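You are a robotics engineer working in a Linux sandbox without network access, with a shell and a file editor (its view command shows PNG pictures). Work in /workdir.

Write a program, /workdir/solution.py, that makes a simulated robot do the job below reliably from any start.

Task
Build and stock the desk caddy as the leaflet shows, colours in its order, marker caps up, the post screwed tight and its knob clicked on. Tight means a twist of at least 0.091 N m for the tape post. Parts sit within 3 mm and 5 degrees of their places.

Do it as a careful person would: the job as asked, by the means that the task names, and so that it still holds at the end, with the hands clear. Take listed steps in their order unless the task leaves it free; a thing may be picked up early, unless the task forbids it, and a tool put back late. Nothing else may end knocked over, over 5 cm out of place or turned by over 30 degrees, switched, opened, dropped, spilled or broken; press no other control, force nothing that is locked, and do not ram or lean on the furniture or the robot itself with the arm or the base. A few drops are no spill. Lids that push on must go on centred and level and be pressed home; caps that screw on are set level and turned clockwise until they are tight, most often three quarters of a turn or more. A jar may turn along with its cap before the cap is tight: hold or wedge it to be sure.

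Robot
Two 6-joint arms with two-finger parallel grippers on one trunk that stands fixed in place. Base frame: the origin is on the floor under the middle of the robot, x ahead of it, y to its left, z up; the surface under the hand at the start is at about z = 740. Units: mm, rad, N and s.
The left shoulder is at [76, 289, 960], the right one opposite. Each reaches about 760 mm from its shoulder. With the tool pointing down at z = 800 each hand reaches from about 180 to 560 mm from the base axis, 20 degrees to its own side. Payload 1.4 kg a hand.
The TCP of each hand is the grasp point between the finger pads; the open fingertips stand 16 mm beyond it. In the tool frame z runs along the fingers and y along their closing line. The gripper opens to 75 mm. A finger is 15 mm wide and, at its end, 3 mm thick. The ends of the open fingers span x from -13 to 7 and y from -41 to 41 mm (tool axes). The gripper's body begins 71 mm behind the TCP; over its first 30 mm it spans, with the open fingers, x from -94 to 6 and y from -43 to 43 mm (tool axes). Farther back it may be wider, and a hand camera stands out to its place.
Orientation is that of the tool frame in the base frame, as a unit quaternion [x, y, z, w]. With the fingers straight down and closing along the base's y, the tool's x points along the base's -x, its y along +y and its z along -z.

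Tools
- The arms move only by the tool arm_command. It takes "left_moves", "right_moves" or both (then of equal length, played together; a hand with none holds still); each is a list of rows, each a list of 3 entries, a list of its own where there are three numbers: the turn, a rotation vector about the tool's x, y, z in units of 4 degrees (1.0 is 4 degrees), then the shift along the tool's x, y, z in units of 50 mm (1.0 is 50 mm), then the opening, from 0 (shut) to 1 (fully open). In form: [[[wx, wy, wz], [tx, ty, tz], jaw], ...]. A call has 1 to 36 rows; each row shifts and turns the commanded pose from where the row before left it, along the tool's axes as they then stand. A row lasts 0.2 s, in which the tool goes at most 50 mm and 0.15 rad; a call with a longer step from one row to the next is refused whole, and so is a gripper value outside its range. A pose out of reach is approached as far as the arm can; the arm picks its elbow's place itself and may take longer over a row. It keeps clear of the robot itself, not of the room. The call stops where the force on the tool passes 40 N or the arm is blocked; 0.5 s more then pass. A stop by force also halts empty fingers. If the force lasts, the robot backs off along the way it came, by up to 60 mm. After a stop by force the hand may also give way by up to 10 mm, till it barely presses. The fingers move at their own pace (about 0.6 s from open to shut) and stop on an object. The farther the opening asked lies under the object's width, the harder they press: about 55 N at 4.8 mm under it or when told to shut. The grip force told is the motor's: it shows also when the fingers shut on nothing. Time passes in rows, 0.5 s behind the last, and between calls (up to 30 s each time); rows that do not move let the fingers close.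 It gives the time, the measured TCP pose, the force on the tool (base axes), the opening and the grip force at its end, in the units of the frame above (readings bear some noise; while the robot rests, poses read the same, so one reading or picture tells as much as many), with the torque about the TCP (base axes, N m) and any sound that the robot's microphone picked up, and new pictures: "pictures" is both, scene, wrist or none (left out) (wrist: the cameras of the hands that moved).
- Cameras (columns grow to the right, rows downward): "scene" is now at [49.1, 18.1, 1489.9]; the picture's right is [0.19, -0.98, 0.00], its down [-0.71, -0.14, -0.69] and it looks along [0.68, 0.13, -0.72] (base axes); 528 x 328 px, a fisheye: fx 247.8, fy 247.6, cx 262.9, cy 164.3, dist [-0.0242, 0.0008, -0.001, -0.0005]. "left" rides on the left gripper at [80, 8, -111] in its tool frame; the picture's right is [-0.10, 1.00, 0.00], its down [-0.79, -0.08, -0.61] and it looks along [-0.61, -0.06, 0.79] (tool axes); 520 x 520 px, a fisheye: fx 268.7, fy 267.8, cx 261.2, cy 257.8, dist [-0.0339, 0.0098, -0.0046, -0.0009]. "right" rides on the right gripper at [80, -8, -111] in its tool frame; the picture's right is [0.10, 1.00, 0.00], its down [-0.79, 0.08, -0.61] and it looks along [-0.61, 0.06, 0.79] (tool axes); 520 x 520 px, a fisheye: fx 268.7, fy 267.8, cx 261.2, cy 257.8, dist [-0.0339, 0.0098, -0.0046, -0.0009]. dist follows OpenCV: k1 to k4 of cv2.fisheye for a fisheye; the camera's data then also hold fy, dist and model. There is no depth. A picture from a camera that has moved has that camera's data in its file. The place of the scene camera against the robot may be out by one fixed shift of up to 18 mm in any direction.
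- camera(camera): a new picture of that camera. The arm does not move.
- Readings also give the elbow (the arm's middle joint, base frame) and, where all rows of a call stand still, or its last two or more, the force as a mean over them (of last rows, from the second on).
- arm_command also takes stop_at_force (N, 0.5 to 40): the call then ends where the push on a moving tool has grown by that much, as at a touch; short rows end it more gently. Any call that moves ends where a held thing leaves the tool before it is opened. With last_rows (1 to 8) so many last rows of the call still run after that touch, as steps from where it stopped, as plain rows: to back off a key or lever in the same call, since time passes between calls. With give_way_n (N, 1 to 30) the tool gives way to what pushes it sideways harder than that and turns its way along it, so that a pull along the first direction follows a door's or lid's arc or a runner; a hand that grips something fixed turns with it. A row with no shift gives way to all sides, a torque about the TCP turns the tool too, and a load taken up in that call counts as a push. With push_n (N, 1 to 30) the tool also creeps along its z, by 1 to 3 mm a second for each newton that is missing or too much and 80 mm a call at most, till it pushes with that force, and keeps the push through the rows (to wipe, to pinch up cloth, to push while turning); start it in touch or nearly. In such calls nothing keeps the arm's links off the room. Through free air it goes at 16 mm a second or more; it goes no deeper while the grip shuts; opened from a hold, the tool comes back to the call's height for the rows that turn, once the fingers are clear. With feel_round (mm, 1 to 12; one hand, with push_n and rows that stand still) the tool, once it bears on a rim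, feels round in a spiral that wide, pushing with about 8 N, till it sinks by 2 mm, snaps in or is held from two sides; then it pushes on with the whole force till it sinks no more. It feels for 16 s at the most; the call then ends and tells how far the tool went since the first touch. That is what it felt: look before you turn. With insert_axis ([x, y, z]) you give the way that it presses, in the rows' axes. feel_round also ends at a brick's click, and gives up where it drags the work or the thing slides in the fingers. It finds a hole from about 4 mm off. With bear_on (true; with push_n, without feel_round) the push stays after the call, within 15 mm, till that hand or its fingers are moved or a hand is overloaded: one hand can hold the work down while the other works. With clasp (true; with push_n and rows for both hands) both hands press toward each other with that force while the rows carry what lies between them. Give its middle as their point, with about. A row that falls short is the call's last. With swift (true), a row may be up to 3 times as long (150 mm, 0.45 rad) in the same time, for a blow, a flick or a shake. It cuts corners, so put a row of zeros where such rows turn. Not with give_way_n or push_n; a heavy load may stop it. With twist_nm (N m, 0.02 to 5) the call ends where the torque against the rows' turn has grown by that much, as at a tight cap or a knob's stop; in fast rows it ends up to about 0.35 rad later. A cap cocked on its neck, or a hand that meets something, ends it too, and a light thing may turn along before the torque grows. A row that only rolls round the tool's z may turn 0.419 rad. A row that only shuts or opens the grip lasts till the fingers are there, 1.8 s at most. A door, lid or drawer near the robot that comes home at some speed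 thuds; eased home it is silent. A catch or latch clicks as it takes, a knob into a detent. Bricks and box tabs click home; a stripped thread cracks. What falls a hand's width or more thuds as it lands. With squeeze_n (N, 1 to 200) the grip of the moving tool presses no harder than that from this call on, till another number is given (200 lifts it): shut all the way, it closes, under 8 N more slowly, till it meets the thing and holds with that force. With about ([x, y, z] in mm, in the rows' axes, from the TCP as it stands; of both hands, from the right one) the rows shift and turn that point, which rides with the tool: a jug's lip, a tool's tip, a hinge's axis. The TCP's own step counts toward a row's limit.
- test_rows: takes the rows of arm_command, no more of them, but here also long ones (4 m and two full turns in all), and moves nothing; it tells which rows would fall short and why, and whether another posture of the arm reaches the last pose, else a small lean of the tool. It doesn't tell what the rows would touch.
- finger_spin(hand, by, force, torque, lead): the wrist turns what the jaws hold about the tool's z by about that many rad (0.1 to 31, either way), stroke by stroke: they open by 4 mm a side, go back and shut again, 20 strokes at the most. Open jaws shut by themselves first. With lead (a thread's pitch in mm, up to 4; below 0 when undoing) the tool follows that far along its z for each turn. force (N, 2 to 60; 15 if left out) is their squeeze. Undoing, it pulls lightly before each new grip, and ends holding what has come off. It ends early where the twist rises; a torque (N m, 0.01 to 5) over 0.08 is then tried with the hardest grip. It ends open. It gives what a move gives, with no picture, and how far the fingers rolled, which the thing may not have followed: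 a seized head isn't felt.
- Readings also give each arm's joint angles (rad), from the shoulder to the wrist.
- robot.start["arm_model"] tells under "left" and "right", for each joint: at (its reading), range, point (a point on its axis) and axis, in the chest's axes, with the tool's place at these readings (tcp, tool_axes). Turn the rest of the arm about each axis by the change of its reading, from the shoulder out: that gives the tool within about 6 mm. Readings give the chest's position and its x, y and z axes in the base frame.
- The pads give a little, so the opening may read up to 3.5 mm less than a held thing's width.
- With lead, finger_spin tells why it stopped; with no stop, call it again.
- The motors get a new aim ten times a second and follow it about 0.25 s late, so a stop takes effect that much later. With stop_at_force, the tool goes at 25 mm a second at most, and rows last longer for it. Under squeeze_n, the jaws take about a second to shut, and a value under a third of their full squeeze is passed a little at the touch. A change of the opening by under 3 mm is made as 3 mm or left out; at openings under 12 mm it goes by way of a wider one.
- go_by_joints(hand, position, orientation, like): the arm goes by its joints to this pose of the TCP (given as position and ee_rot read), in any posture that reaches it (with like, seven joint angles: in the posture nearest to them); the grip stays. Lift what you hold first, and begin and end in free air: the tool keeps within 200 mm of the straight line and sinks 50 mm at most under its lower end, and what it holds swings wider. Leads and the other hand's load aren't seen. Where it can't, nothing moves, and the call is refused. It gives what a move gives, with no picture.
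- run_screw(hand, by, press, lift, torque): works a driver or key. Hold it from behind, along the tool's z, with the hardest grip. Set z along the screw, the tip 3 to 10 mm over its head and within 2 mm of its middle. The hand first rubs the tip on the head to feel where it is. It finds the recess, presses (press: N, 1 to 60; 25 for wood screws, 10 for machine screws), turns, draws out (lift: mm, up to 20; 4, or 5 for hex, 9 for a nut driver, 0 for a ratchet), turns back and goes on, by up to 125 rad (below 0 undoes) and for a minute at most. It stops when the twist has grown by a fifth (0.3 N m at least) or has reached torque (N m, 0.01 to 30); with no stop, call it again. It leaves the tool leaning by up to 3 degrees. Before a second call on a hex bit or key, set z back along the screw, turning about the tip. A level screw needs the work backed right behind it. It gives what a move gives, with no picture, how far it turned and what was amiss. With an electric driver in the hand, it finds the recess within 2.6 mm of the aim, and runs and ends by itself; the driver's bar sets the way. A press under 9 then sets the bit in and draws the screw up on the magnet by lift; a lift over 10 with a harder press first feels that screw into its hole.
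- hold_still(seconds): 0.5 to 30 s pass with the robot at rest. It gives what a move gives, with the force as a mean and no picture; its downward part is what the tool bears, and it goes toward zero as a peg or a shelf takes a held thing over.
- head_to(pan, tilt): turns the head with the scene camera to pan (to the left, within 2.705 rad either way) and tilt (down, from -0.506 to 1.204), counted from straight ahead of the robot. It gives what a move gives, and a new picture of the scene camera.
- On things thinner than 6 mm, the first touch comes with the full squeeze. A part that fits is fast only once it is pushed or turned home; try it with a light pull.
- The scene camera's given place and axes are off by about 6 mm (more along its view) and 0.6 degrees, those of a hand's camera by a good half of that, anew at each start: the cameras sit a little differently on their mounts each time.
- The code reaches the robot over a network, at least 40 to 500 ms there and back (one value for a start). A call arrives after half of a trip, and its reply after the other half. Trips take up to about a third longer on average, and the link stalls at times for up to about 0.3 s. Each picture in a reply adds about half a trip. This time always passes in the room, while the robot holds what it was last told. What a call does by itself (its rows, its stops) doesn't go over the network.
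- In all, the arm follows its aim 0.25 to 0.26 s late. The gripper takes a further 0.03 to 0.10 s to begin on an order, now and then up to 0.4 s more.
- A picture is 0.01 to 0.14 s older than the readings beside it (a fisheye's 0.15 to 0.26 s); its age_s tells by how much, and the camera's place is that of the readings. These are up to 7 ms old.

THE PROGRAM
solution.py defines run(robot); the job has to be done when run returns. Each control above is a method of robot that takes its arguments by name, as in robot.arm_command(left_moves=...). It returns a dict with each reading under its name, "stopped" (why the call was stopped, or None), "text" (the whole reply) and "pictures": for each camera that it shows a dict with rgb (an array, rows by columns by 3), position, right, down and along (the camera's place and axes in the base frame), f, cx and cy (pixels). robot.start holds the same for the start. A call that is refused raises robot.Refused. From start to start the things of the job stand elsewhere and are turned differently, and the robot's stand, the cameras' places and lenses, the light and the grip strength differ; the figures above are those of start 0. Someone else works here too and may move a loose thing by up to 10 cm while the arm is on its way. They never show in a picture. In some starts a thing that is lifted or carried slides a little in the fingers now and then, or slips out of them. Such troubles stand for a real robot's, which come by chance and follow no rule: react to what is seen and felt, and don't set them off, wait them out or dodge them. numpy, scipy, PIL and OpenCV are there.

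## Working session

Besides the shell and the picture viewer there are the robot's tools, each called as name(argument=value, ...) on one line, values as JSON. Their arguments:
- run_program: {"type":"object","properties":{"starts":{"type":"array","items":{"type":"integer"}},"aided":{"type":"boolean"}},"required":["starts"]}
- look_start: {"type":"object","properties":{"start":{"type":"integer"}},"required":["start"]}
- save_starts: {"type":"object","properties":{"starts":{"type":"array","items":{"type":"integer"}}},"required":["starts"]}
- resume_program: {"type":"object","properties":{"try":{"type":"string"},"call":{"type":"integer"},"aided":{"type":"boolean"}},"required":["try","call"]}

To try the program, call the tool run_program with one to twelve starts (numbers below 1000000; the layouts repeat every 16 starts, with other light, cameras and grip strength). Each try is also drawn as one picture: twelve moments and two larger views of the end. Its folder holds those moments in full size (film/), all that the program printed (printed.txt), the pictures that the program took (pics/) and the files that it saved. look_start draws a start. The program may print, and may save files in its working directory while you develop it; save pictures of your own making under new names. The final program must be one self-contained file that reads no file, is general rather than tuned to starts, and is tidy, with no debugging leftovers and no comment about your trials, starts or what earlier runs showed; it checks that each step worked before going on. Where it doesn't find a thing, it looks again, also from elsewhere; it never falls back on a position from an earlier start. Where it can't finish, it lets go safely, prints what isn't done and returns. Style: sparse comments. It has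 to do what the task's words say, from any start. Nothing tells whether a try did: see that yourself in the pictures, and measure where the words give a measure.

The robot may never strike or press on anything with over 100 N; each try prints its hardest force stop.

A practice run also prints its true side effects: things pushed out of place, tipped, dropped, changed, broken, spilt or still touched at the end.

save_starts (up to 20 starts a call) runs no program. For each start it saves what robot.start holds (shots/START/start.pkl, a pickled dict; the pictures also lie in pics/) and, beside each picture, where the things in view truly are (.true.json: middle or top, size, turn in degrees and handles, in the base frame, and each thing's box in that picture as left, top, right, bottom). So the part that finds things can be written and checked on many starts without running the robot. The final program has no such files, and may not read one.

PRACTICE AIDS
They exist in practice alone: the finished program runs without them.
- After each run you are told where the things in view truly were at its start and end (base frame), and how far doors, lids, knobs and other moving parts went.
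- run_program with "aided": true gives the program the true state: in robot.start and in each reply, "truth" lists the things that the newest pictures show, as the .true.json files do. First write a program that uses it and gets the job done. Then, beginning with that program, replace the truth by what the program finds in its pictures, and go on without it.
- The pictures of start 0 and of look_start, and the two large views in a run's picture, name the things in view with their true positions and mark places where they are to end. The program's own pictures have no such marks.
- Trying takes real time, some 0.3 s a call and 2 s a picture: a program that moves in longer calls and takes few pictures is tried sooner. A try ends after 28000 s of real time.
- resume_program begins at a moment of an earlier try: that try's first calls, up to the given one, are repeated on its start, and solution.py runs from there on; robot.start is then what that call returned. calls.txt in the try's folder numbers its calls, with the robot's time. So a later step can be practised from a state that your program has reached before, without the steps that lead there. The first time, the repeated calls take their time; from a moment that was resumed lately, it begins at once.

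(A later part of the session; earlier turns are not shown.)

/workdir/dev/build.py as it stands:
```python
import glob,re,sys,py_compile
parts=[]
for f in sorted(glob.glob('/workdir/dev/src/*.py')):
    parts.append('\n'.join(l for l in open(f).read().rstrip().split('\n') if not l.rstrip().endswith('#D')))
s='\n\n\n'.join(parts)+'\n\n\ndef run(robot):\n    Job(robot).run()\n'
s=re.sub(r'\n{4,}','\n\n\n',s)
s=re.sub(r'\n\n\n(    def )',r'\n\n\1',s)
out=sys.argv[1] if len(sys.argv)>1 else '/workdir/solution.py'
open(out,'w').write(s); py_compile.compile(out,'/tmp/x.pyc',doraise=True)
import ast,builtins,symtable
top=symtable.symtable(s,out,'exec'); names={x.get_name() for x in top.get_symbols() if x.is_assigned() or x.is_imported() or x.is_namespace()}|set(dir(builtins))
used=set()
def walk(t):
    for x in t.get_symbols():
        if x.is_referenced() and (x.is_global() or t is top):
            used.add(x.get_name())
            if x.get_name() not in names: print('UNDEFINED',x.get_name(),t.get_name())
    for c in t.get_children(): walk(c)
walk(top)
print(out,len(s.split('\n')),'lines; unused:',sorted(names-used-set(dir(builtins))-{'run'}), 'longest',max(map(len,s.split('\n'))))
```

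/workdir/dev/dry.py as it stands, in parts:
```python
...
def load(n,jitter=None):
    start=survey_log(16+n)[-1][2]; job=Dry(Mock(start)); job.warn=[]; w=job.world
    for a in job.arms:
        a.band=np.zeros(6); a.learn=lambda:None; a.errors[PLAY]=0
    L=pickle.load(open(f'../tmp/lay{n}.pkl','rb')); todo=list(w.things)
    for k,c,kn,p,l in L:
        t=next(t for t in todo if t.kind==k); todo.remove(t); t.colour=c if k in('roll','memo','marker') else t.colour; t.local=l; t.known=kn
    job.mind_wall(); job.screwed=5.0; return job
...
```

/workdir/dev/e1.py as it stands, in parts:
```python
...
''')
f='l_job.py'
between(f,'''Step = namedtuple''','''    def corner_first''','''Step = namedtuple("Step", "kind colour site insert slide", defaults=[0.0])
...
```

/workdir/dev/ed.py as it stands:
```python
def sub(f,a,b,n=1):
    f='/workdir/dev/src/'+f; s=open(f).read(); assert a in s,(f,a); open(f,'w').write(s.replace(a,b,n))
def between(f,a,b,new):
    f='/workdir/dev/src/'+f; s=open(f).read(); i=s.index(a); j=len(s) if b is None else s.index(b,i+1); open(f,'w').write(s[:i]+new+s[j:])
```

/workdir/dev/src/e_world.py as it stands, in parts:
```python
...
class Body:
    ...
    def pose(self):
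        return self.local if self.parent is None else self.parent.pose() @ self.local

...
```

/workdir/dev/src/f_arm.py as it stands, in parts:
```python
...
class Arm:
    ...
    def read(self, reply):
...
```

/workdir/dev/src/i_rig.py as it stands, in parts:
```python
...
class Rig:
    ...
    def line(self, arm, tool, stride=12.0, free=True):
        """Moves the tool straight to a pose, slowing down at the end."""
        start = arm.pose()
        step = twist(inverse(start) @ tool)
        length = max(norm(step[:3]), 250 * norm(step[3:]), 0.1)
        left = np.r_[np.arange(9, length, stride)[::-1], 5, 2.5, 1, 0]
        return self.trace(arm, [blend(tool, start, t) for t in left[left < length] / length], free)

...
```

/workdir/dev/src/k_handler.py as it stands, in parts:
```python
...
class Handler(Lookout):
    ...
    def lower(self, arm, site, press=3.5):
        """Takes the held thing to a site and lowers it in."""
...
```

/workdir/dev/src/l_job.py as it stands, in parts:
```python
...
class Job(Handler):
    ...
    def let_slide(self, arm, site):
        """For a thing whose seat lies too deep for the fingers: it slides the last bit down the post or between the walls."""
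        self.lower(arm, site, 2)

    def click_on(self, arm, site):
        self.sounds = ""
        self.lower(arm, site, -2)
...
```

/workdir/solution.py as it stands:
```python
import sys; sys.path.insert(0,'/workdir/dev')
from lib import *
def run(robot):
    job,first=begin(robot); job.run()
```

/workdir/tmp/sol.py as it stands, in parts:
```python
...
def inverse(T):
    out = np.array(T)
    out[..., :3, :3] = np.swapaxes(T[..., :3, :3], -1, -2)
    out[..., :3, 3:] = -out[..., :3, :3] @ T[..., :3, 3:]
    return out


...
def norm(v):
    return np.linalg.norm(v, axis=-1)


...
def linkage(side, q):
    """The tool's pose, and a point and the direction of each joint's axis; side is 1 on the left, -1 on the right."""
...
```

```bash
cd /workdir/runs; p(){ echo "== $1"; awk -v a=$2 -v b=$3 '{k=substr($1,2)+0; if (k>=a && k<=b) print}' 043_start$1/log.txt | grep -v "settle" | cut -c1-150; }; p 125 84 175 | head -50; p 127 568 620 | grep -v "miss" | head -24
```

```text
== 125
[84]   width 4.10 grip 51.60
[86]   held <e0.81 c0.15 s0.44 n134> width 4.10 (-0.7 -0.1 -0.6 -0.1 -0.6 0.3)
[89]   sight base <e0.93 c0.30 s0.38 n235>
[89]   approach <e0.83 c0.22 s0.45 n137> (-2.6 -2.3 17.1 -0.3 2.0 -0.1) grip (-1.8 -0.2 -3.5 -0.3 -2.7 0.5)
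[91]   sight base <e0.92 c0.32 s0.27 n169>
[91]   approach <e0.83 c0.09 s0.45 n139> (-0.2 0.2 3.7 -0.0 0.3 -0.0) grip (-1.7 -0.2 -3.6 -0.4 -2.7 0.5)
[92]   ready (0.5 -0.6 -0.9 -0.1 0.1 0.1)
[93]   touch 2.49 (3.4 1.6 5.7)
[95]   entry 6.00 (-1.0 0.6 5.8) (1.1 0.5 4.3)
[96]   entry 6.00 (-0.5 0.8 5.9) (1.6 0.7 4.5)
[97]   entry 6.00 (-1.7 1.0 5.6) (-6.7 -4.9 1.6)
[98]   entry 6.00 (-0.2 1.1 5.7) (-1.1 -2.0 3.6)
[99]   entry 6.00 (-1.4 1.7 6.0) (-5.5 -4.0 2.3)
[100]   entry 6.00 (-2.1 2.2 5.3) (-8.4 -4.9 2.9)
[101]   entry 6.00 (-1.4 1.8 5.5) (-4.2 -3.2 1.5)
[102]   entry 6.00 (-2.7 1.6 5.0) (-6.6 -5.5 1.6)
[103]   entry 6.00 (-0.6 0.8 5.4) (-2.6 -1.5 4.6)
[104]   entry 6.00 (-1.8 2.3 5.1) (-5.9 -4.2 1.8)
[105]   entry 6.00 (-2.4 1.6 4.9) (-0.8 -1.1 2.9)
[106]   entry 6.00 (-1.5 1.2 5.0) (-2.4 -2.5 3.1)
[107]   entry 6.00 (-1.9 1.8 3.9) (-1.3 -0.7 3.1)
[108]   entry 6.00 (-0.2 0.6 3.4) (-2.9 -2.1 1.3)
[108] TROUBLE the long wall does not go in
[115]   second look <e0.85 c0.55 s0.87 n385> (1.2 0.0 1.5 0.0 0.9 -0.0)
[120]   sight base <e0.98 c0.35 s0.30 n184>
[120]   approach <e0.86 c0.14 s0.46 n142> (-0.9 0.3 16.5 0.1 1.8 -0.3) grip (-1.3 -0.1 -1.4 -0.3 -3.6 0.2)
[122]   sight base <e0.91 c0.38 s0.28 n173>
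[122]   approach <e0.86 c0.10 s0.47 n145> (-0.6 2.8 1.5 0.3 0.3 -0.1) grip (-1.3 -0.1 -1.3 -0.3 -3.7 0.2)
[123]   ready (-1.3 2.6 1.4 0.4 0.4 -0.1)
[124]   touch 5.51 (1.1 0.5 4.5)
[126]   entry 6.00 (-1.5 0.3 -1.2) (-4.6 -3.9 0.7)
[127]   level (-1.0 0.4 -1.0 -0.5 0.2 -0.2) force (6.3 5.0 0.7)
[128]   seen (-3.1 -0.2 1.8 -0.5 1.1 -0.1) force (6.1 3.8 1.2)
[132]   sight long wall <e0.95 c0.01 s0.84 n258>
[132] TROUBLE the long wall is not where it was
[149] find again long wall (0.2) (-0.1 1.0 0.0 459.8 -1.0 -0.1 -0.0 -0.2 -0.0 -0.0 1.0 747.1)
[149] slots 37.95 1.34
[149] === checkpoint 2
[150] plan cross wall left 1.70 lean 20.00 (-2.4 0.0 61.6) None 
[153]   sight cross wall <e0.72 c0.54 s0.67 n94>
[155]   sight cross wall <e0.75 c0.53 s0.61 n129>
[157]   at grasp (-0.3 0.4 1.6 -0.1 0.1 0.1)
[158]   width 4.00 grip 52.10
[160]   held <e0.76 c0.25 s0.61 n128> width 4.00 (0.3 -0.0 -1.4 -0.3 -1.4 -0.1)
[163]   sight base <e0.99 c0.76 s0.51 n375>
[163]   approach <e0.81 c0.50 s0.61 n129> (5.5 -1.9 18.8 -0.6 -0.6 -0.7) grip (-0.0 0.0 -1.5 -0.1 -0.6 -0.2)
[165]   sight base <e0.97 c0.78 s0.52 n387>
[165]   approach <e0.82 c0.50 s0.60 n127> (-1.0 -0.7 0.3 -0.6 -0.2 -0.0) grip (-0.2 0.1 -1.6 -0.1 -0.3 -0.2)
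[166]   ready (0.4 -0.5 -1.7 -0.1 -0.0 0.1)
== 127
[568]   sight purple roll <e1.00 c0.86 s0.56 n79>
[568]   released (-0.5 -0.6 1.7 0.2 -0.1 0.0)
[568] === checkpoint 9
[569] plan orange roll right 1.50 lean 10.00 (1.2 0.0 18.4) None 
[572]   sight orange roll <e0.95 c0.55 s1.00 n140>
[574]   sight orange roll <e0.94 c0.68 s1.00 n141>
[578] TROUBLE the right hand has met something
[581] plan orange roll left 1.65 lean 20.00 (2.4 0.0 18.1) None 
[587]   sight orange roll <e0.89 c0.52 s1.00 n135>
[589]   sight orange roll <e0.77 c0.48 s1.00 n132>
[592]   at grasp (-1.1 0.9 0.4 -0.2 -0.0 -0.2)
[593]   width 41.20 grip 14.70
[595]   held <e0.85 c0.50 s0.90 n120> width 41.20 (-0.3 0.1 1.4 0.0 2.3 -0.0)
[599]   sight base <e0.98 c0.46 s0.30 n187>
[599]   approach <e0.84 c0.30 s0.88 n113> (1.7 -2.6 10.6 -1.8 -0.7 0.1) grip (-0.2 -0.0 1.4 0.1 0.6 0.0)
[601]   sight base <e0.98 c0.49 s0.30 n187>
[601]   approach <e0.82 c0.26 s0.90 n120> (-0.1 1.3 2.8 -0.0 -0.2 0.1) grip (-0.1 -0.0 1.4 0.0 0.6 0.0)
[602]   ready (1.8 0.4 2.1 0.1 -0.3 -0.1)
[603]   entry 50.20 (0.3 -0.4 42.7) (-2.2 3.9 1.0)
[604]   stage 26.72 (-0.9 0.1 28.1) (-0.1 -0.6 2.2)
[605]   stage 10.72 (-2.0 -0.7 8.7) (-4.2 6.8 1.4)
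[606]   stage -3.50 (-1.7 -0.6 2.0) (0.7 -0.3 4.0)
[606]   down (-1.7 -0.6 2.0 -0.0 0.2 0.1) force (0.7 -0.3 4.0)
```

```bash
cd /workdir/runs; awk '{k=substr($1,2)+0; if (k>=572 && k<=581) print}' 043_start127/log.txt | cut -c1-200; cd ../dev; cat > _t.py <<'EOT'
from lib import *
import glob
f=open('../runs/043_start127/calls.txt').read().split('\n')
print(f[572:580])
print(sorted(glob.glob('../runs/043_start127/ov/057*')))
EOT
python _t.py; grep -n "def record" -A12 lib.py | head -30
```

```text
[572]   sight orange roll <e0.95 c0.55 s1.00 n140>
[574]   sight orange roll <e0.94 c0.68 s1.00 n141>
[575]    settle (-0.6 -1.7 8.5)
[576]    settle (-0.7 -1.7 8.5)
[577]    settle (-0.7 -1.7 8.5)
[578]    settle (-0.8 -1.8 8.5)
[578] TROUBLE the right hand has met something
[581] plan orange roll left 1.65 lean 20.00 (2.4 0.0 18.1) None 
['573 1192.2 s arm_command', '574 1193.2 s arm_command', '575 1194.7 s arm_command', '576 1195.7 s arm_command', '577 1196.6 s arm_command', '578 1197.6 s arm_command', '579 1198.5 s arm_command', '580 1202.3 s arm_command']
['../runs/043_start127/ov/0572.jpg', '../runs/043_start127/ov/0572.pkl', '../runs/043_start127/ov/0574.jpg', '../runs/043_start127/ov/0574.pkl']
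38:def record(job,tool,r):
39-    with open('stiff.pkl','ab') as f:
40-        for a in job.arms: pickle.dump((LOG['calls'],tool,a.side,joints_for(a.side,a.command)[0],joints_for(a.side,read_pose(r,a.name))[0],r[a.name+'_force'],r[a.name+'_wrist_torque'],r.get(a.name+'_mean force'),r['stopped']),f)
41-def odd(tool,r):
42-    new=[k for k in r if not k.startswith(('left','right','chest','head')) and k not in('stopped','text','clock','pictures','truth')]
43-    if new: note('ODD',{k:r[k] for k in new})
44-    for t in r.get('truth',[]):
45-        if t['name'] in WATCH: note('TRUTH',t)
46-    if r['stopped']: note('STOPPED',r['stopped'])
47-def snap(job,pic):
48-    if LOG['f']:
49-        ok,png=cv2.imencode('.png',pic.rgb)
50-        d=dict(f=pic.focus[0],fy=pic.focus[1],cx=pic.middle[0],cy=pic.middle[1],dist=pic.distortion)
```

```bash
cd /workdir/dev; cat > _t.py <<'EOT'
from lib import *
f=open('../runs/043_start127/stiff.pkl','rb')
while True:
    try: c,tool,side,qc,q,F,T,mf,st=pickle.load(f)
    except EOFError: break
    if side==-1 and 571<=c<=579:
        Tl,P,ax=linkage(side,q)
        print(c,np.round((qc-q)*1000),np.round(q,2),F,np.round(Tl[:3,3]),np.round(Tl[:3,0],2),np.round(Tl[:3,2],2),'wrist',np.round(P[3]),np.round(P[4]))
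print(JOINT_LOW,JOINT_HIGH)
EOT
python _t.py
```

```text
571 [ 2. 12.  1. -5.  1. -1.] [ 0.67  0.31  2.39  0.57  1.55 -0.14] [0.2, 1.1, 1.4] [ 207. -187.  783.] [-0.68 -0.72  0.13] [-0.11 -0.07 -0.99] wrist [ 264. -138. 1016.] [ 256. -144.  942.]
572 [ 2. 10.  3. -7.  1. -1.] [ 0.67  0.31  2.38  0.58  1.55 -0.14] [0.1, 0.2, 3.0] [ 207. -187.  783.] [-0.68 -0.72  0.13] [-0.12 -0.07 -0.99] wrist [ 264. -138. 1015.] [ 257. -144.  942.]
573 [ 4.  8. -3.  1.  3. -4.] [ 0.68  0.37  2.4   0.5   1.56 -0.16] [-0.8, -0.7, 1.3] [ 207. -186.  767.] [-0.66 -0.74  0.12] [-0.11 -0.07 -0.99] wrist [ 261. -136. 1000.] [ 254. -142.  926.]
574 [ 3.  8. -4.  1.  3. -4.] [ 0.68  0.37  2.4   0.5   1.56 -0.16] [1.0, -0.6, 2.1] [ 207. -186.  767.] [-0.66 -0.74  0.12] [-0.11 -0.07 -0.99] wrist [ 261. -136. 1000.] [ 254. -142.  926.]
575 [ 16.  44.   5. -46.   4. -23.] [ 0.68  0.37  2.4   0.5   1.56 -0.16] [0.3, 0.7, 1.4] [ 207. -186.  766.] [-0.66 -0.74  0.12] [-0.11 -0.07 -0.99] wrist [ 262. -135.  999.] [ 254. -141.  926.]
576 [ 17.  45.   6. -47.   5. -24.] [ 0.68  0.37  2.4   0.5   1.56 -0.16] [0.8, 0.0, 2.4] [ 207. -186.  766.] [-0.66 -0.74  0.12] [-0.11 -0.07 -0.99] wrist [ 262. -135.  999.] [ 254. -141.  926.]
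577 [ 18.  45.   6. -48.   5. -25.] [ 0.68  0.37  2.4   0.5   1.56 -0.16] [0.2, -0.5, 1.9] [ 207. -186.  766.] [-0.66 -0.74  0.12] [-0.11 -0.07 -0.99] wrist [ 262. -135.  999.] [ 254. -141.  926.]
578 [ 18.  46.   6. -48.   5. -26.] [ 0.68  0.37  2.4   0.5   1.56 -0.16] [-0.4, -0.4, 1.5] [ 207. -186.  766.] [-0.66 -0.74  0.12] [-0.11 -0.07 -0.99] wrist [ 262. -135.  999.] [ 254. -141.  926.]
579 [ 14.  32.   1. -45.   1.  -9.] [ 0.67  0.34  2.4   0.54  1.56 -0.16] [1.4, 3.4, -4.3] [ 206. -190.  775.] [-0.67 -0.73  0.13] [-0.12 -0.07 -0.99] wrist [ 263. -139. 1007.] [ 255. -145.  934.]
[-2.58 -1.54  0.04 -1.54  0.04 -2.06] [3.02 2.06 3.05 1.54 3.11 2.06]
```

View /workdir/runs/043_start127/ov/0574.jpg

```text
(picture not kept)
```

```bash
cd /workdir/runs; for d in 043_start*; do echo -n "${d#043_start} "; awk '/plan .* memo/{m=1} /plan .* marker/{m=0} m&&/  down |released/{sub(/^\[[0-9]+\] +/,""); printf "%s %s %s %s | ",$1,$2,$3,$4}' $d/log.txt; grep "errors" $d/log.txt | tail -1 | sed 's/.*errors//' | tr -d '()' | awk '{m=0;a=0;for(i=1;i<=NF;i+=2){if($i>m){m=$i;k=(i-1)/2}; if($(i+1)>a){a=$(i+1);j=(i-1)/2}}; printf "max %.1f@%d ang %.1f@%d memo %s %s\n",m,k,a,j,$27,$29}'; done
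cat > /workdir/dev/truth.py <<'EOT'
import numpy as np,sys
# base, 4 cross walls, plate, memos, markers as given in the reply
D={147:[(529,83),(518,40),(545,142),(553,170),(560,198),(532,92),(555,183),(547,155),(541,122),(532,91),(524,61)],
163:[(543,81),(531,39),(559,140),(567,168),(574,196),(547,90),(569,181),(562,155),(554,121),(546,90),(539,59)],
179:[(533,81),(522,38),(546,141),(553,169),(559,197),(535,90),(554,184),(548,156),(542,121),(535,90),(529,59)],
151:[(545,-76),(548,-120),(542,-15),(540,14),(538,42),(547,-67),(537,29),(539,-1),(544,-35),(546,-67),(548,-99)],
139:[(532,-20),(528,-65),(537,41),(539,70),(542,98),(533,-13),(539,84),(537,56),(536,20),(534,-12),(531,-44)],
155:[(530,-19),(525,-63),(535,42),(538,70),(541,99),(530,-11),(538,85),(535,56),(534,21),(530,-11),(526,-43)],
128:[(402,-31),(404,-75),(400,30),(399,59),(398,88),(402,-22),(398,73),(400,45),(401,10),(402,-22),(403,-54)],
129:[(481,-2),(485,-46),(474,59),(471,88),(468,116),(480,7),(470,102),(471,73),(476,39),(479,7),(483,-24)],
130:[(422,-136),(423,-180),(420,-75),(419,-46),(418,-17),(422,-127),(418,-32),(418,-59),(421,-95),(422,-127),(423,-159)],
132:[(469,20),(478,-24),(456,80),(450,108),(444,137),(468,29),(445,124),(452,93),(461,59),(468,29),(474,-3)],
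125:[(469,-36),(465,-79),(476,25),(479,54),(482,83),(471,-27),(479,70),(475,39),(475,5),(471,-27),(468,-59)],
127:[(427,63),(426,19),(428,124),(429,153),(430,182),(427,71),(429,168),(428,140),(429,104),(427,71),(426,39)]}
N=np.array([0,44.4,-60.9,-89.9,-119,-8.25,-104.45,-75.4,-40.25,-8.25,23.75])
for k,P in D.items():
    P=np.array(P,float); n=N[:5]-N[:5].mean(); e=n@(P[:5]-P[:5].mean(0)); e/=np.linalg.norm(e); o=P[:5].mean(0)-N[:5].mean()*e
    L=(P-o)@np.array([e,[-e[1],e[0]]]).T-np.c_[N,0*N]
    print(k,' '.join('%+.1f,%+.1f'%tuple(l) for l in L[[0,5,6,7,8,9,10]]))
EOT
python /workdir/dev/truth.py
```

```text
125 down (-0.7 -2.4 -5.0 | released (0.4 0.4 0.5 | down (0.4 0.3 -1.7 | released (-0.7 -0.2 0.7 | max 5.0@7 ang 1.1@12 memo 2.2 1.5
127 down (-0.1 -0.6 -1.1 | released (0.2 0.6 0.1 | down (-0.5 -1.1 -1.6 | released (-0.8 -0.8 -0.3 | max 4.6@7 ang 1.3@10 memo 1.2 1.7
128 down (1.2 -1.4 -1.3 | released (-0.3 0.6 0.5 | down (-0.1 -0.4 -4.0 | released (-0.3 -0.0 0.0 | max 4.8@7 ang 0.9@9 memo 1.3 0.7
129 down (0.3 0.7 -3.5 | released (0.7 0.4 0.3 | down (-0.2 -0.6 -3.0 | released (-0.3 -0.6 0.3 | max 4.9@7 ang 0.7@14 memo 0.7 1.5
130 down (-0.2 -0.0 -1.6 | released (0.1 -0.5 0.4 | down (-0.9 -0.6 -3.0 | released (-0.9 -1.3 -0.3 | max 5.0@7 ang 0.7@14 memo 1.0 2.1
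132 down (-1.1 -1.7 -4.4 | released (-0.2 -0.9 0.3 | down (-0.2 -1.0 -3.2 | released (0.5 -0.5 0.9 | max 5.2@7 ang 1.1@14 memo 1.7 1.7
139 down (-0.5 -1.0 -1.9 | released (-0.4 -0.2 0.1 | down (-0.1 -1.1 -0.7 | released (0.7 -0.2 -0.3 | max 5.0@7 ang 0.7@10 memo 0.7 1.5
147 down (0.2 -0.7 -2.5 | released (-0.5 0.1 -0.1 | down (0.7 -2.3 -4.9 | released (-1.2 0.4 -0.5 | max 5.0@7 ang 0.8@7 memo 1.6 2.3
151 down (-1.6 -1.3 -4.2 | released (-0.3 -0.5 -0.1 | down (0.4 -1.6 -3.5 | released (-0.5 0.1 0.1 | max 4.9@7 ang 1.1@14 memo 1.8 1.5
155 down (-0.4 -1.4 -1.5 | released (-0.1 -0.0 -0.3 | down (-0.2 -1.2 -1.3 | released (-0.4 -0.1 -0.3 | max 5.4@7 ang 0.9@10 memo 1.3 1.0
163 down (-0.0 -0.2 -1.2 | released (-0.5 -0.2 0.1 | down (-0.2 -1.7 -2.4 | released (0.3 -0.5 0.0 | max 4.7@7 ang 1.0@6 memo 1.2 1.0
179 down (-0.9 -0.9 -2.0 | released (-0.3 -0.2 -0.3 | down (-0.4 -1.1 -2.3 | released (0.0 -0.2 -0.1 | max 5.0@7 ang 1.1@9 memo 1.0 1.1
147 +0.1,-0.3 -1.1,+0.3 +1.3,-1.1 +1.3,-1.6 -0.4,+1.2 -0.1,+0.5 -1.1,+0.6
163 +0.3,+0.2 -1.2,+1.7 +1.4,-1.2 -0.7,-1.1 -1.0,+0.2 -0.9,+0.7 -1.2,+2.2
179 +0.1,+0.6 -0.8,+0.5 -0.5,-2.2 -0.9,-1.7 -0.6,+0.4 -0.8,+0.5 -1.3,+1.7
151 -0.0,-0.3 -0.6,+2.2 -0.9,-2.0 +0.2,-1.8 -0.8,+1.2 -0.7,+1.2 -0.6,+1.3
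139 -0.1,+0.2 +1.1,+0.6 +0.1,-1.6 -0.9,-1.2 -0.1,+0.8 -0.0,+1.5 +0.1,+1.2
155 -0.1,+0.5 +0.2,-0.3 +0.0,-1.5 +0.1,-1.7 -0.1,+0.7 +0.2,-0.3 +0.4,-1.2
128 +0.1,-0.2 -0.6,+0.1 +0.5,-0.5 -0.5,+0.5 -0.6,+0.2 -0.6,+0.1 -0.6,-0.1
129 +0.2,+0.4 -0.6,+0.4 +0.1,+0.5 -0.0,-1.6 -0.8,-0.2 -0.7,-0.6 -1.4,+0.1
130 +0.1,+0.2 -0.6,+0.5 +0.5,-0.6 -1.5,-1.4 -0.6,+0.5 -0.6,+0.5 -0.6,+0.5
132 +0.2,+0.2 -0.6,+1.1 -2.1,-1.7 +0.6,-1.3 +0.6,+0.5 -0.6,+1.1 -0.1,+0.3
125 +0.6,-0.4 -0.3,+0.7 -1.4,-1.6 +0.8,-2.3 -0.5,+1.3 -0.3,+0.7 -0.2,+1.1
127 +0.1,+0.1 +0.4,-0.1 -0.4,-0.4 -1.5,-0.7 -0.7,+1.1 +0.4,-0.1 +0.4,-0.4
```

```bash
cd /workdir/dev; cat > _e.py <<'EOT'
from ed import *
sub('l_job.py','''        self.lower(arm, site, 2)

''','''        self.lower(arm, site, 2)
        self.line(arm, site.pose() @ inverse(arm.held.local), free=False)

''')
EOT
python _e.py; cd ..; python dev/build.py; grep -n "#" solution.py | cut -c1-170; grep -n "open(\|pickle\|print(\|import \|note(\|LOG\|truth" solution.py | cut -c1-170; sed -n 1,22p solution.py; python -m pyflakes solution.py 2>&1 | head; awk 'length>150' solution.py | wc -l
```

```text
UNDEFINED self top
/workdir/solution.py 2501 lines; unused: [] longest 161
14:# ---------------------------------------------------------------- geometry
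275:# ---------------------------------------------------------------- parts
286:# Where the leaflet's panels draw the parts of a kind, in the order of their places on the caddy.
454:# ---------------------------------------------------------------- arm geometry
522:# ---------------------------------------------------------------- pictures
524:# Each colour from its palest to its deepest tint, as log(red / green) and log(blue / green), and its log brightness.
656:# ---------------------------------------------------------------- the estimate of all poses
665:SWELL = 0.25  # by how many pixels a whole outline may look too fat or too thin
947:# ---------------------------------------------------------------- the arms
1096:# ---------------------------------------------------------------- finding things
1315:# ---------------------------------------------------------------- clearance, paths and grasps
1624:# ---------------------------------------------------------------- the robot
1773:# ---------------------------------------------------------------- keeping track of things
1975:# ---------------------------------------------------------------- taking, carrying and setting down
2290:# ---------------------------------------------------------------- the job
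2403:        # The camera sees the wall edge-on and tells its height poorly, so the corner feels for the base beside the groove.
2:from collections import namedtuple
3:from contextlib import suppress
4:from copy import copy
5:from functools import cache, cached_property
6:from itertools import permutations, product
8:import cv2
9:import numpy as np
10:from scipy.linalg import block_diag
11:from scipy.spatial import ConvexHull, cKDTree
12:from scipy.spatial.transform import Rotation
2309:            print("Giving up:", trouble)
2312:        print("Not done: " + (", ".join(undone) or "everything") if undone or not self.steps else "The caddy is built and stocked.")
2348:                print(f"The {arm.name} hand is not clear:", trouble)
"""Builds and stocks the desk caddy. Units: mm, rad, N."""
from collections import namedtuple
from contextlib import suppress
from copy import copy
from functools import cache, cached_property
from itertools import permutations, product

import cv2
import numpy as np
from scipy.linalg import block_diag
from scipy.spatial import ConvexHull, cKDTree
from scipy.spatial.transform import Rotation

# ---------------------------------------------------------------- geometry

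X, Y, Z = np.eye(3)
DEG = np.pi / 180


def rot(axis, angle):
    return cv2.Rodrigues(np.asarray(axis, float) * angle)[0]

python3.13: No module named pyflakes
6
```

```bash
cd /workdir/dev; sed -n 46,205p src/j_lookout.py | grep -v "#D$"
```

```text
        return norm(apply(offset, thing.shape.centre) - thing.shape.centre), tilt / DEG

    def holds(self, thing, mm=3.0, degrees=5.0):
        return thing.known and np.all(np.less(self.error(thing), (mm, degrees)))


def seen(thing):
    """Whether the last picture shows a thing beyond doubt. Shade hides colours, but a groove has the edges of a wall."""
    match = thing.match
    if (match is None or match.share < 0.2) and any(seen(part) and part.match.count > 40 for part in thing.family()[1:]):
        return True
    return match is not None and match.fits and (match.colour > 0.08 or match.edges > 0.6 and thing.kind != "long wall")


class Lookout(Rig):
    def __init__(self, robot):
        super().__init__(robot)
        add, self.berths = self.world.add, {}
        for kind, colour in (("leaflet", "white"), ("base", "wood"), ("plate", "wood"), ("post", "wood"), ("knob", "teal"),
                             *[("memo", PALETTES["memo"])] * 2, *[("roll", PALETTES["roll"] + ("grey",))] * 4):
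            add(kind, colour)
        for kind, (rack, colour, places, entry) in RACKS.items():
            rack = add(rack, "grey")
            self.berths[kind] = [Site(rack, frame(place) @ turn, [entry]) for place in places for turn in SPINS[::12 if kind == "long wall" else 24]]
            for place in places:
                add(kind, colour, rack, frame(place), IN_RACK)
        self.base, rack = self.things("base")[0], self.things("long rack")[0]
        self.berths["cross wall"] += [Site(rack, frame(place), [(11.3, "y")]) for place in grid((-50, 50), LONG_RACK, [RACK_FLOOR])]

    def things(self, kind, colour=None):
        return [thing for thing in self.world.things if thing.kind == kind and colour in (None, thing.colour)]

    def look(self, arm=None):
        picture = super().look(arm)
        for thing in self.world.things:
            if thing.parent is None and thing.match and thing.match.share > 0.7:
                thing.misses = 0 if thing.match.fits or thing.match.colour > 0.3 else thing.misses + 1
        return picture

    def survey(self):
        """Finds all things; gives the pictures taken."""
        for arm in self.arms:
            self.step_aside(arm)
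        pictures = [self.look()]
        self.find_missing(pictures, LANDMARKS)
        self.world.look(pictures[0])
        self.mind_wall()
        for arm in self.arms:
            for view, arm.jaw in zip(SURVEY, (FULL_OPENING, 35, 35, FULL_OPENING)):
                self.travel(arm, tool_pose(arm.side, *view))
                pictures.append(self.look(arm))
            self.step_aside(arm)
        if not self.find_missing(pictures, USUAL_RESTS):
            pictures += [picture for point in LOOKOUTS for picture in self.inspect(point, 1)]
            if not self.find_missing(pictures, USUAL_RESTS):
                raise Trouble("not found: " + ", ".join(thing.kind for thing in self.world.things if not thing.known))
        self.mind_wall()
        for wall in self.things("long wall"):
            self.read_slots(wall, pictures)
        search = Search(self.world, pictures)
        for kind, colours in PALETTES.items():
            search.name_colours(self.things(kind), colours)
        return pictures

    def mind_wall(self):
        """The leaflet's stand backs on the wall of the room."""
        leaflet = self.things("leaflet")[0]
        self.world.back_wall = leaflet.pose()[0, 3] + LEAFLET_DEPTH if leaflet.known else WORK_AREA[1][0] - 150

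    def read_slots(self, wall, pictures):
        if not Search(self.world, pictures).face_right(wall):
            Search(self.world, pictures + self.inspect(wall.centre(), 4)).face_right(wall)

    def find_missing(self, pictures, kinds):
        search = Search(self.world, pictures)
        for kind in sorted(kinds, key=(LANDMARKS + ("memo", "knob", "post", "roll")).index):
            if not all(thing.known for thing in self.things(kind)):
                search.find(self.things(kind))
        return all(thing.known for thing in self.world.things)

    def read_leaflet(self, pictures):
        """The order of the colours of each kind."""
        leaflet = self.things("leaflet")[0]
        for _ in range(3):
            search = Search(self.world, pictures)
            readings = {kind: search.read_order(leaflet, DRAWN[kind], colours) for kind, colours in PALETTES.items()}
            if min(clearness for _, clearness in readings.values()) > 0.1:
                return {kind: order for kind, (order, _) in readings.items()}
            pictures = pictures + self.inspect(apply(leaflet.pose() @ LEAFLET_PLANE, (20, 90, 0)))
        raise Trouble("the leaflet can't be read")

    def keep_track(self):
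        """Follows up loose things that no longer show where they were."""
        self.look()
        for thing in self.world.present():
            if thing.parent is None and thing.misses >= 2:
                thing.loosen(loose(4, 0, 0, 3))
                self.inspect(thing.centre(), 1)
                if not seen(thing):
                    try:
                        self.find_again(thing)
                    except Trouble:
                        thing.known, thing.misses = True, -1000

    def views(self, point, count, way=np.zeros(3)):
        """Free hands, and poses in which their cameras see a place from different sides, or along some way past the other hand."""
        turns = np.array([tool_pose(1, (0, 0, 0), yaw, lean) for yaw in range(-180, 180, 20) for lean in (0, 20, 40)])
        options = []
        for arm in self.arms:
            if not arm.held:
                eye = arm.camera.local[:3, 3]
                tools = np.concatenate([shifted(turns, point - turns[:, :3, :3] @ (eye + far * unit((-0.3, 0, 0.95)))) for far in (270, 340)])
                eases, qs = ease(arm, tools)
                use = np.flatnonzero((eases > 0.1) & (tools[:, 2, 3] > TABLE + 140) & (arm.mishaps_at(tools) == 0))
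                gaps = Obstacles(arm, other_arm=way.any()).gaps(qs[use], hand_solids(FULL_OPENING)) if len(use) else []
                for i in use[np.greater(gaps, 20)]:
                    sight = point - apply(tools[i], eye)
                    merit = eases[i] - norm(sight) / 150 + 5 * abs(unit(sight) @ way) + 3 * in_view(arm, tools[i], point)
                    options.append((merit, arm, tools[i], unit(sight)))
        chosen = []
        for _ in range(count if options else 0):
            chosen.append(max(options, key=lambda o: o[0] + 3 * min((norm(o[3] - c[3]) for c in chosen), default=0)))
        return sorted([view[1:3] for view in chosen], key=lambda view: view[0].side)

    def inspect(self, point, count=3):
        pictures = []
        for arm, tool in self.views(point, count):
            arm.jaw = FULL_OPENING
            self.travel(arm, tool)
            pictures.append(self.look(arm))
        return pictures

    def find_again(self, thing, sites=()):
        """Looks for a thing that is not where it was: first near there, then all over the table."""
        last = np.append(thing.centre()[:2], TABLE + 20)
        stuck = [site.raised(height).pose() for site in sites for height in np.arange(site.top, 0, -10)]
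        stuck += [shifted(thing.pose(), (TABLE + height - thing.lowest()) * Z) for height in range(0, 81, 8)]
        sites = [*sites, *self.berths.get(thing.kind, [])]
        pictures, thing.known = [], False
        for points, area in (([last], (last[:2] - 150, last[:2] + 150)), (LOOKOUTS, WORK_AREA)):
            for point in points:
                pictures += self.inspect(point, 3 if len(points) == 1 else 1)
            for arm in self.arms:
                self.step_aside(arm)
            pictures.append(self.look())
            search = Search(self.world, pictures)
            search.find_fallen(thing, area, [site.pose() for site in sites if site.parent.known], stuck)
            if thing.known:
                if thing.kind == "long wall":
                    self.read_slots(thing, pictures)
                for site in sites:
                    if site.holds(thing):
                        thing.put(site.parent, site.local, loose(1, 1.5, 1.5, 1.5))
                return
        raise Trouble(f"the {thing} is nowhere to be seen")
```

```bash
cd /workdir; cp solution.py dev/old/solution_044.py; cp -r dev/src dev/old/src_044
```

```text
(no output)
```

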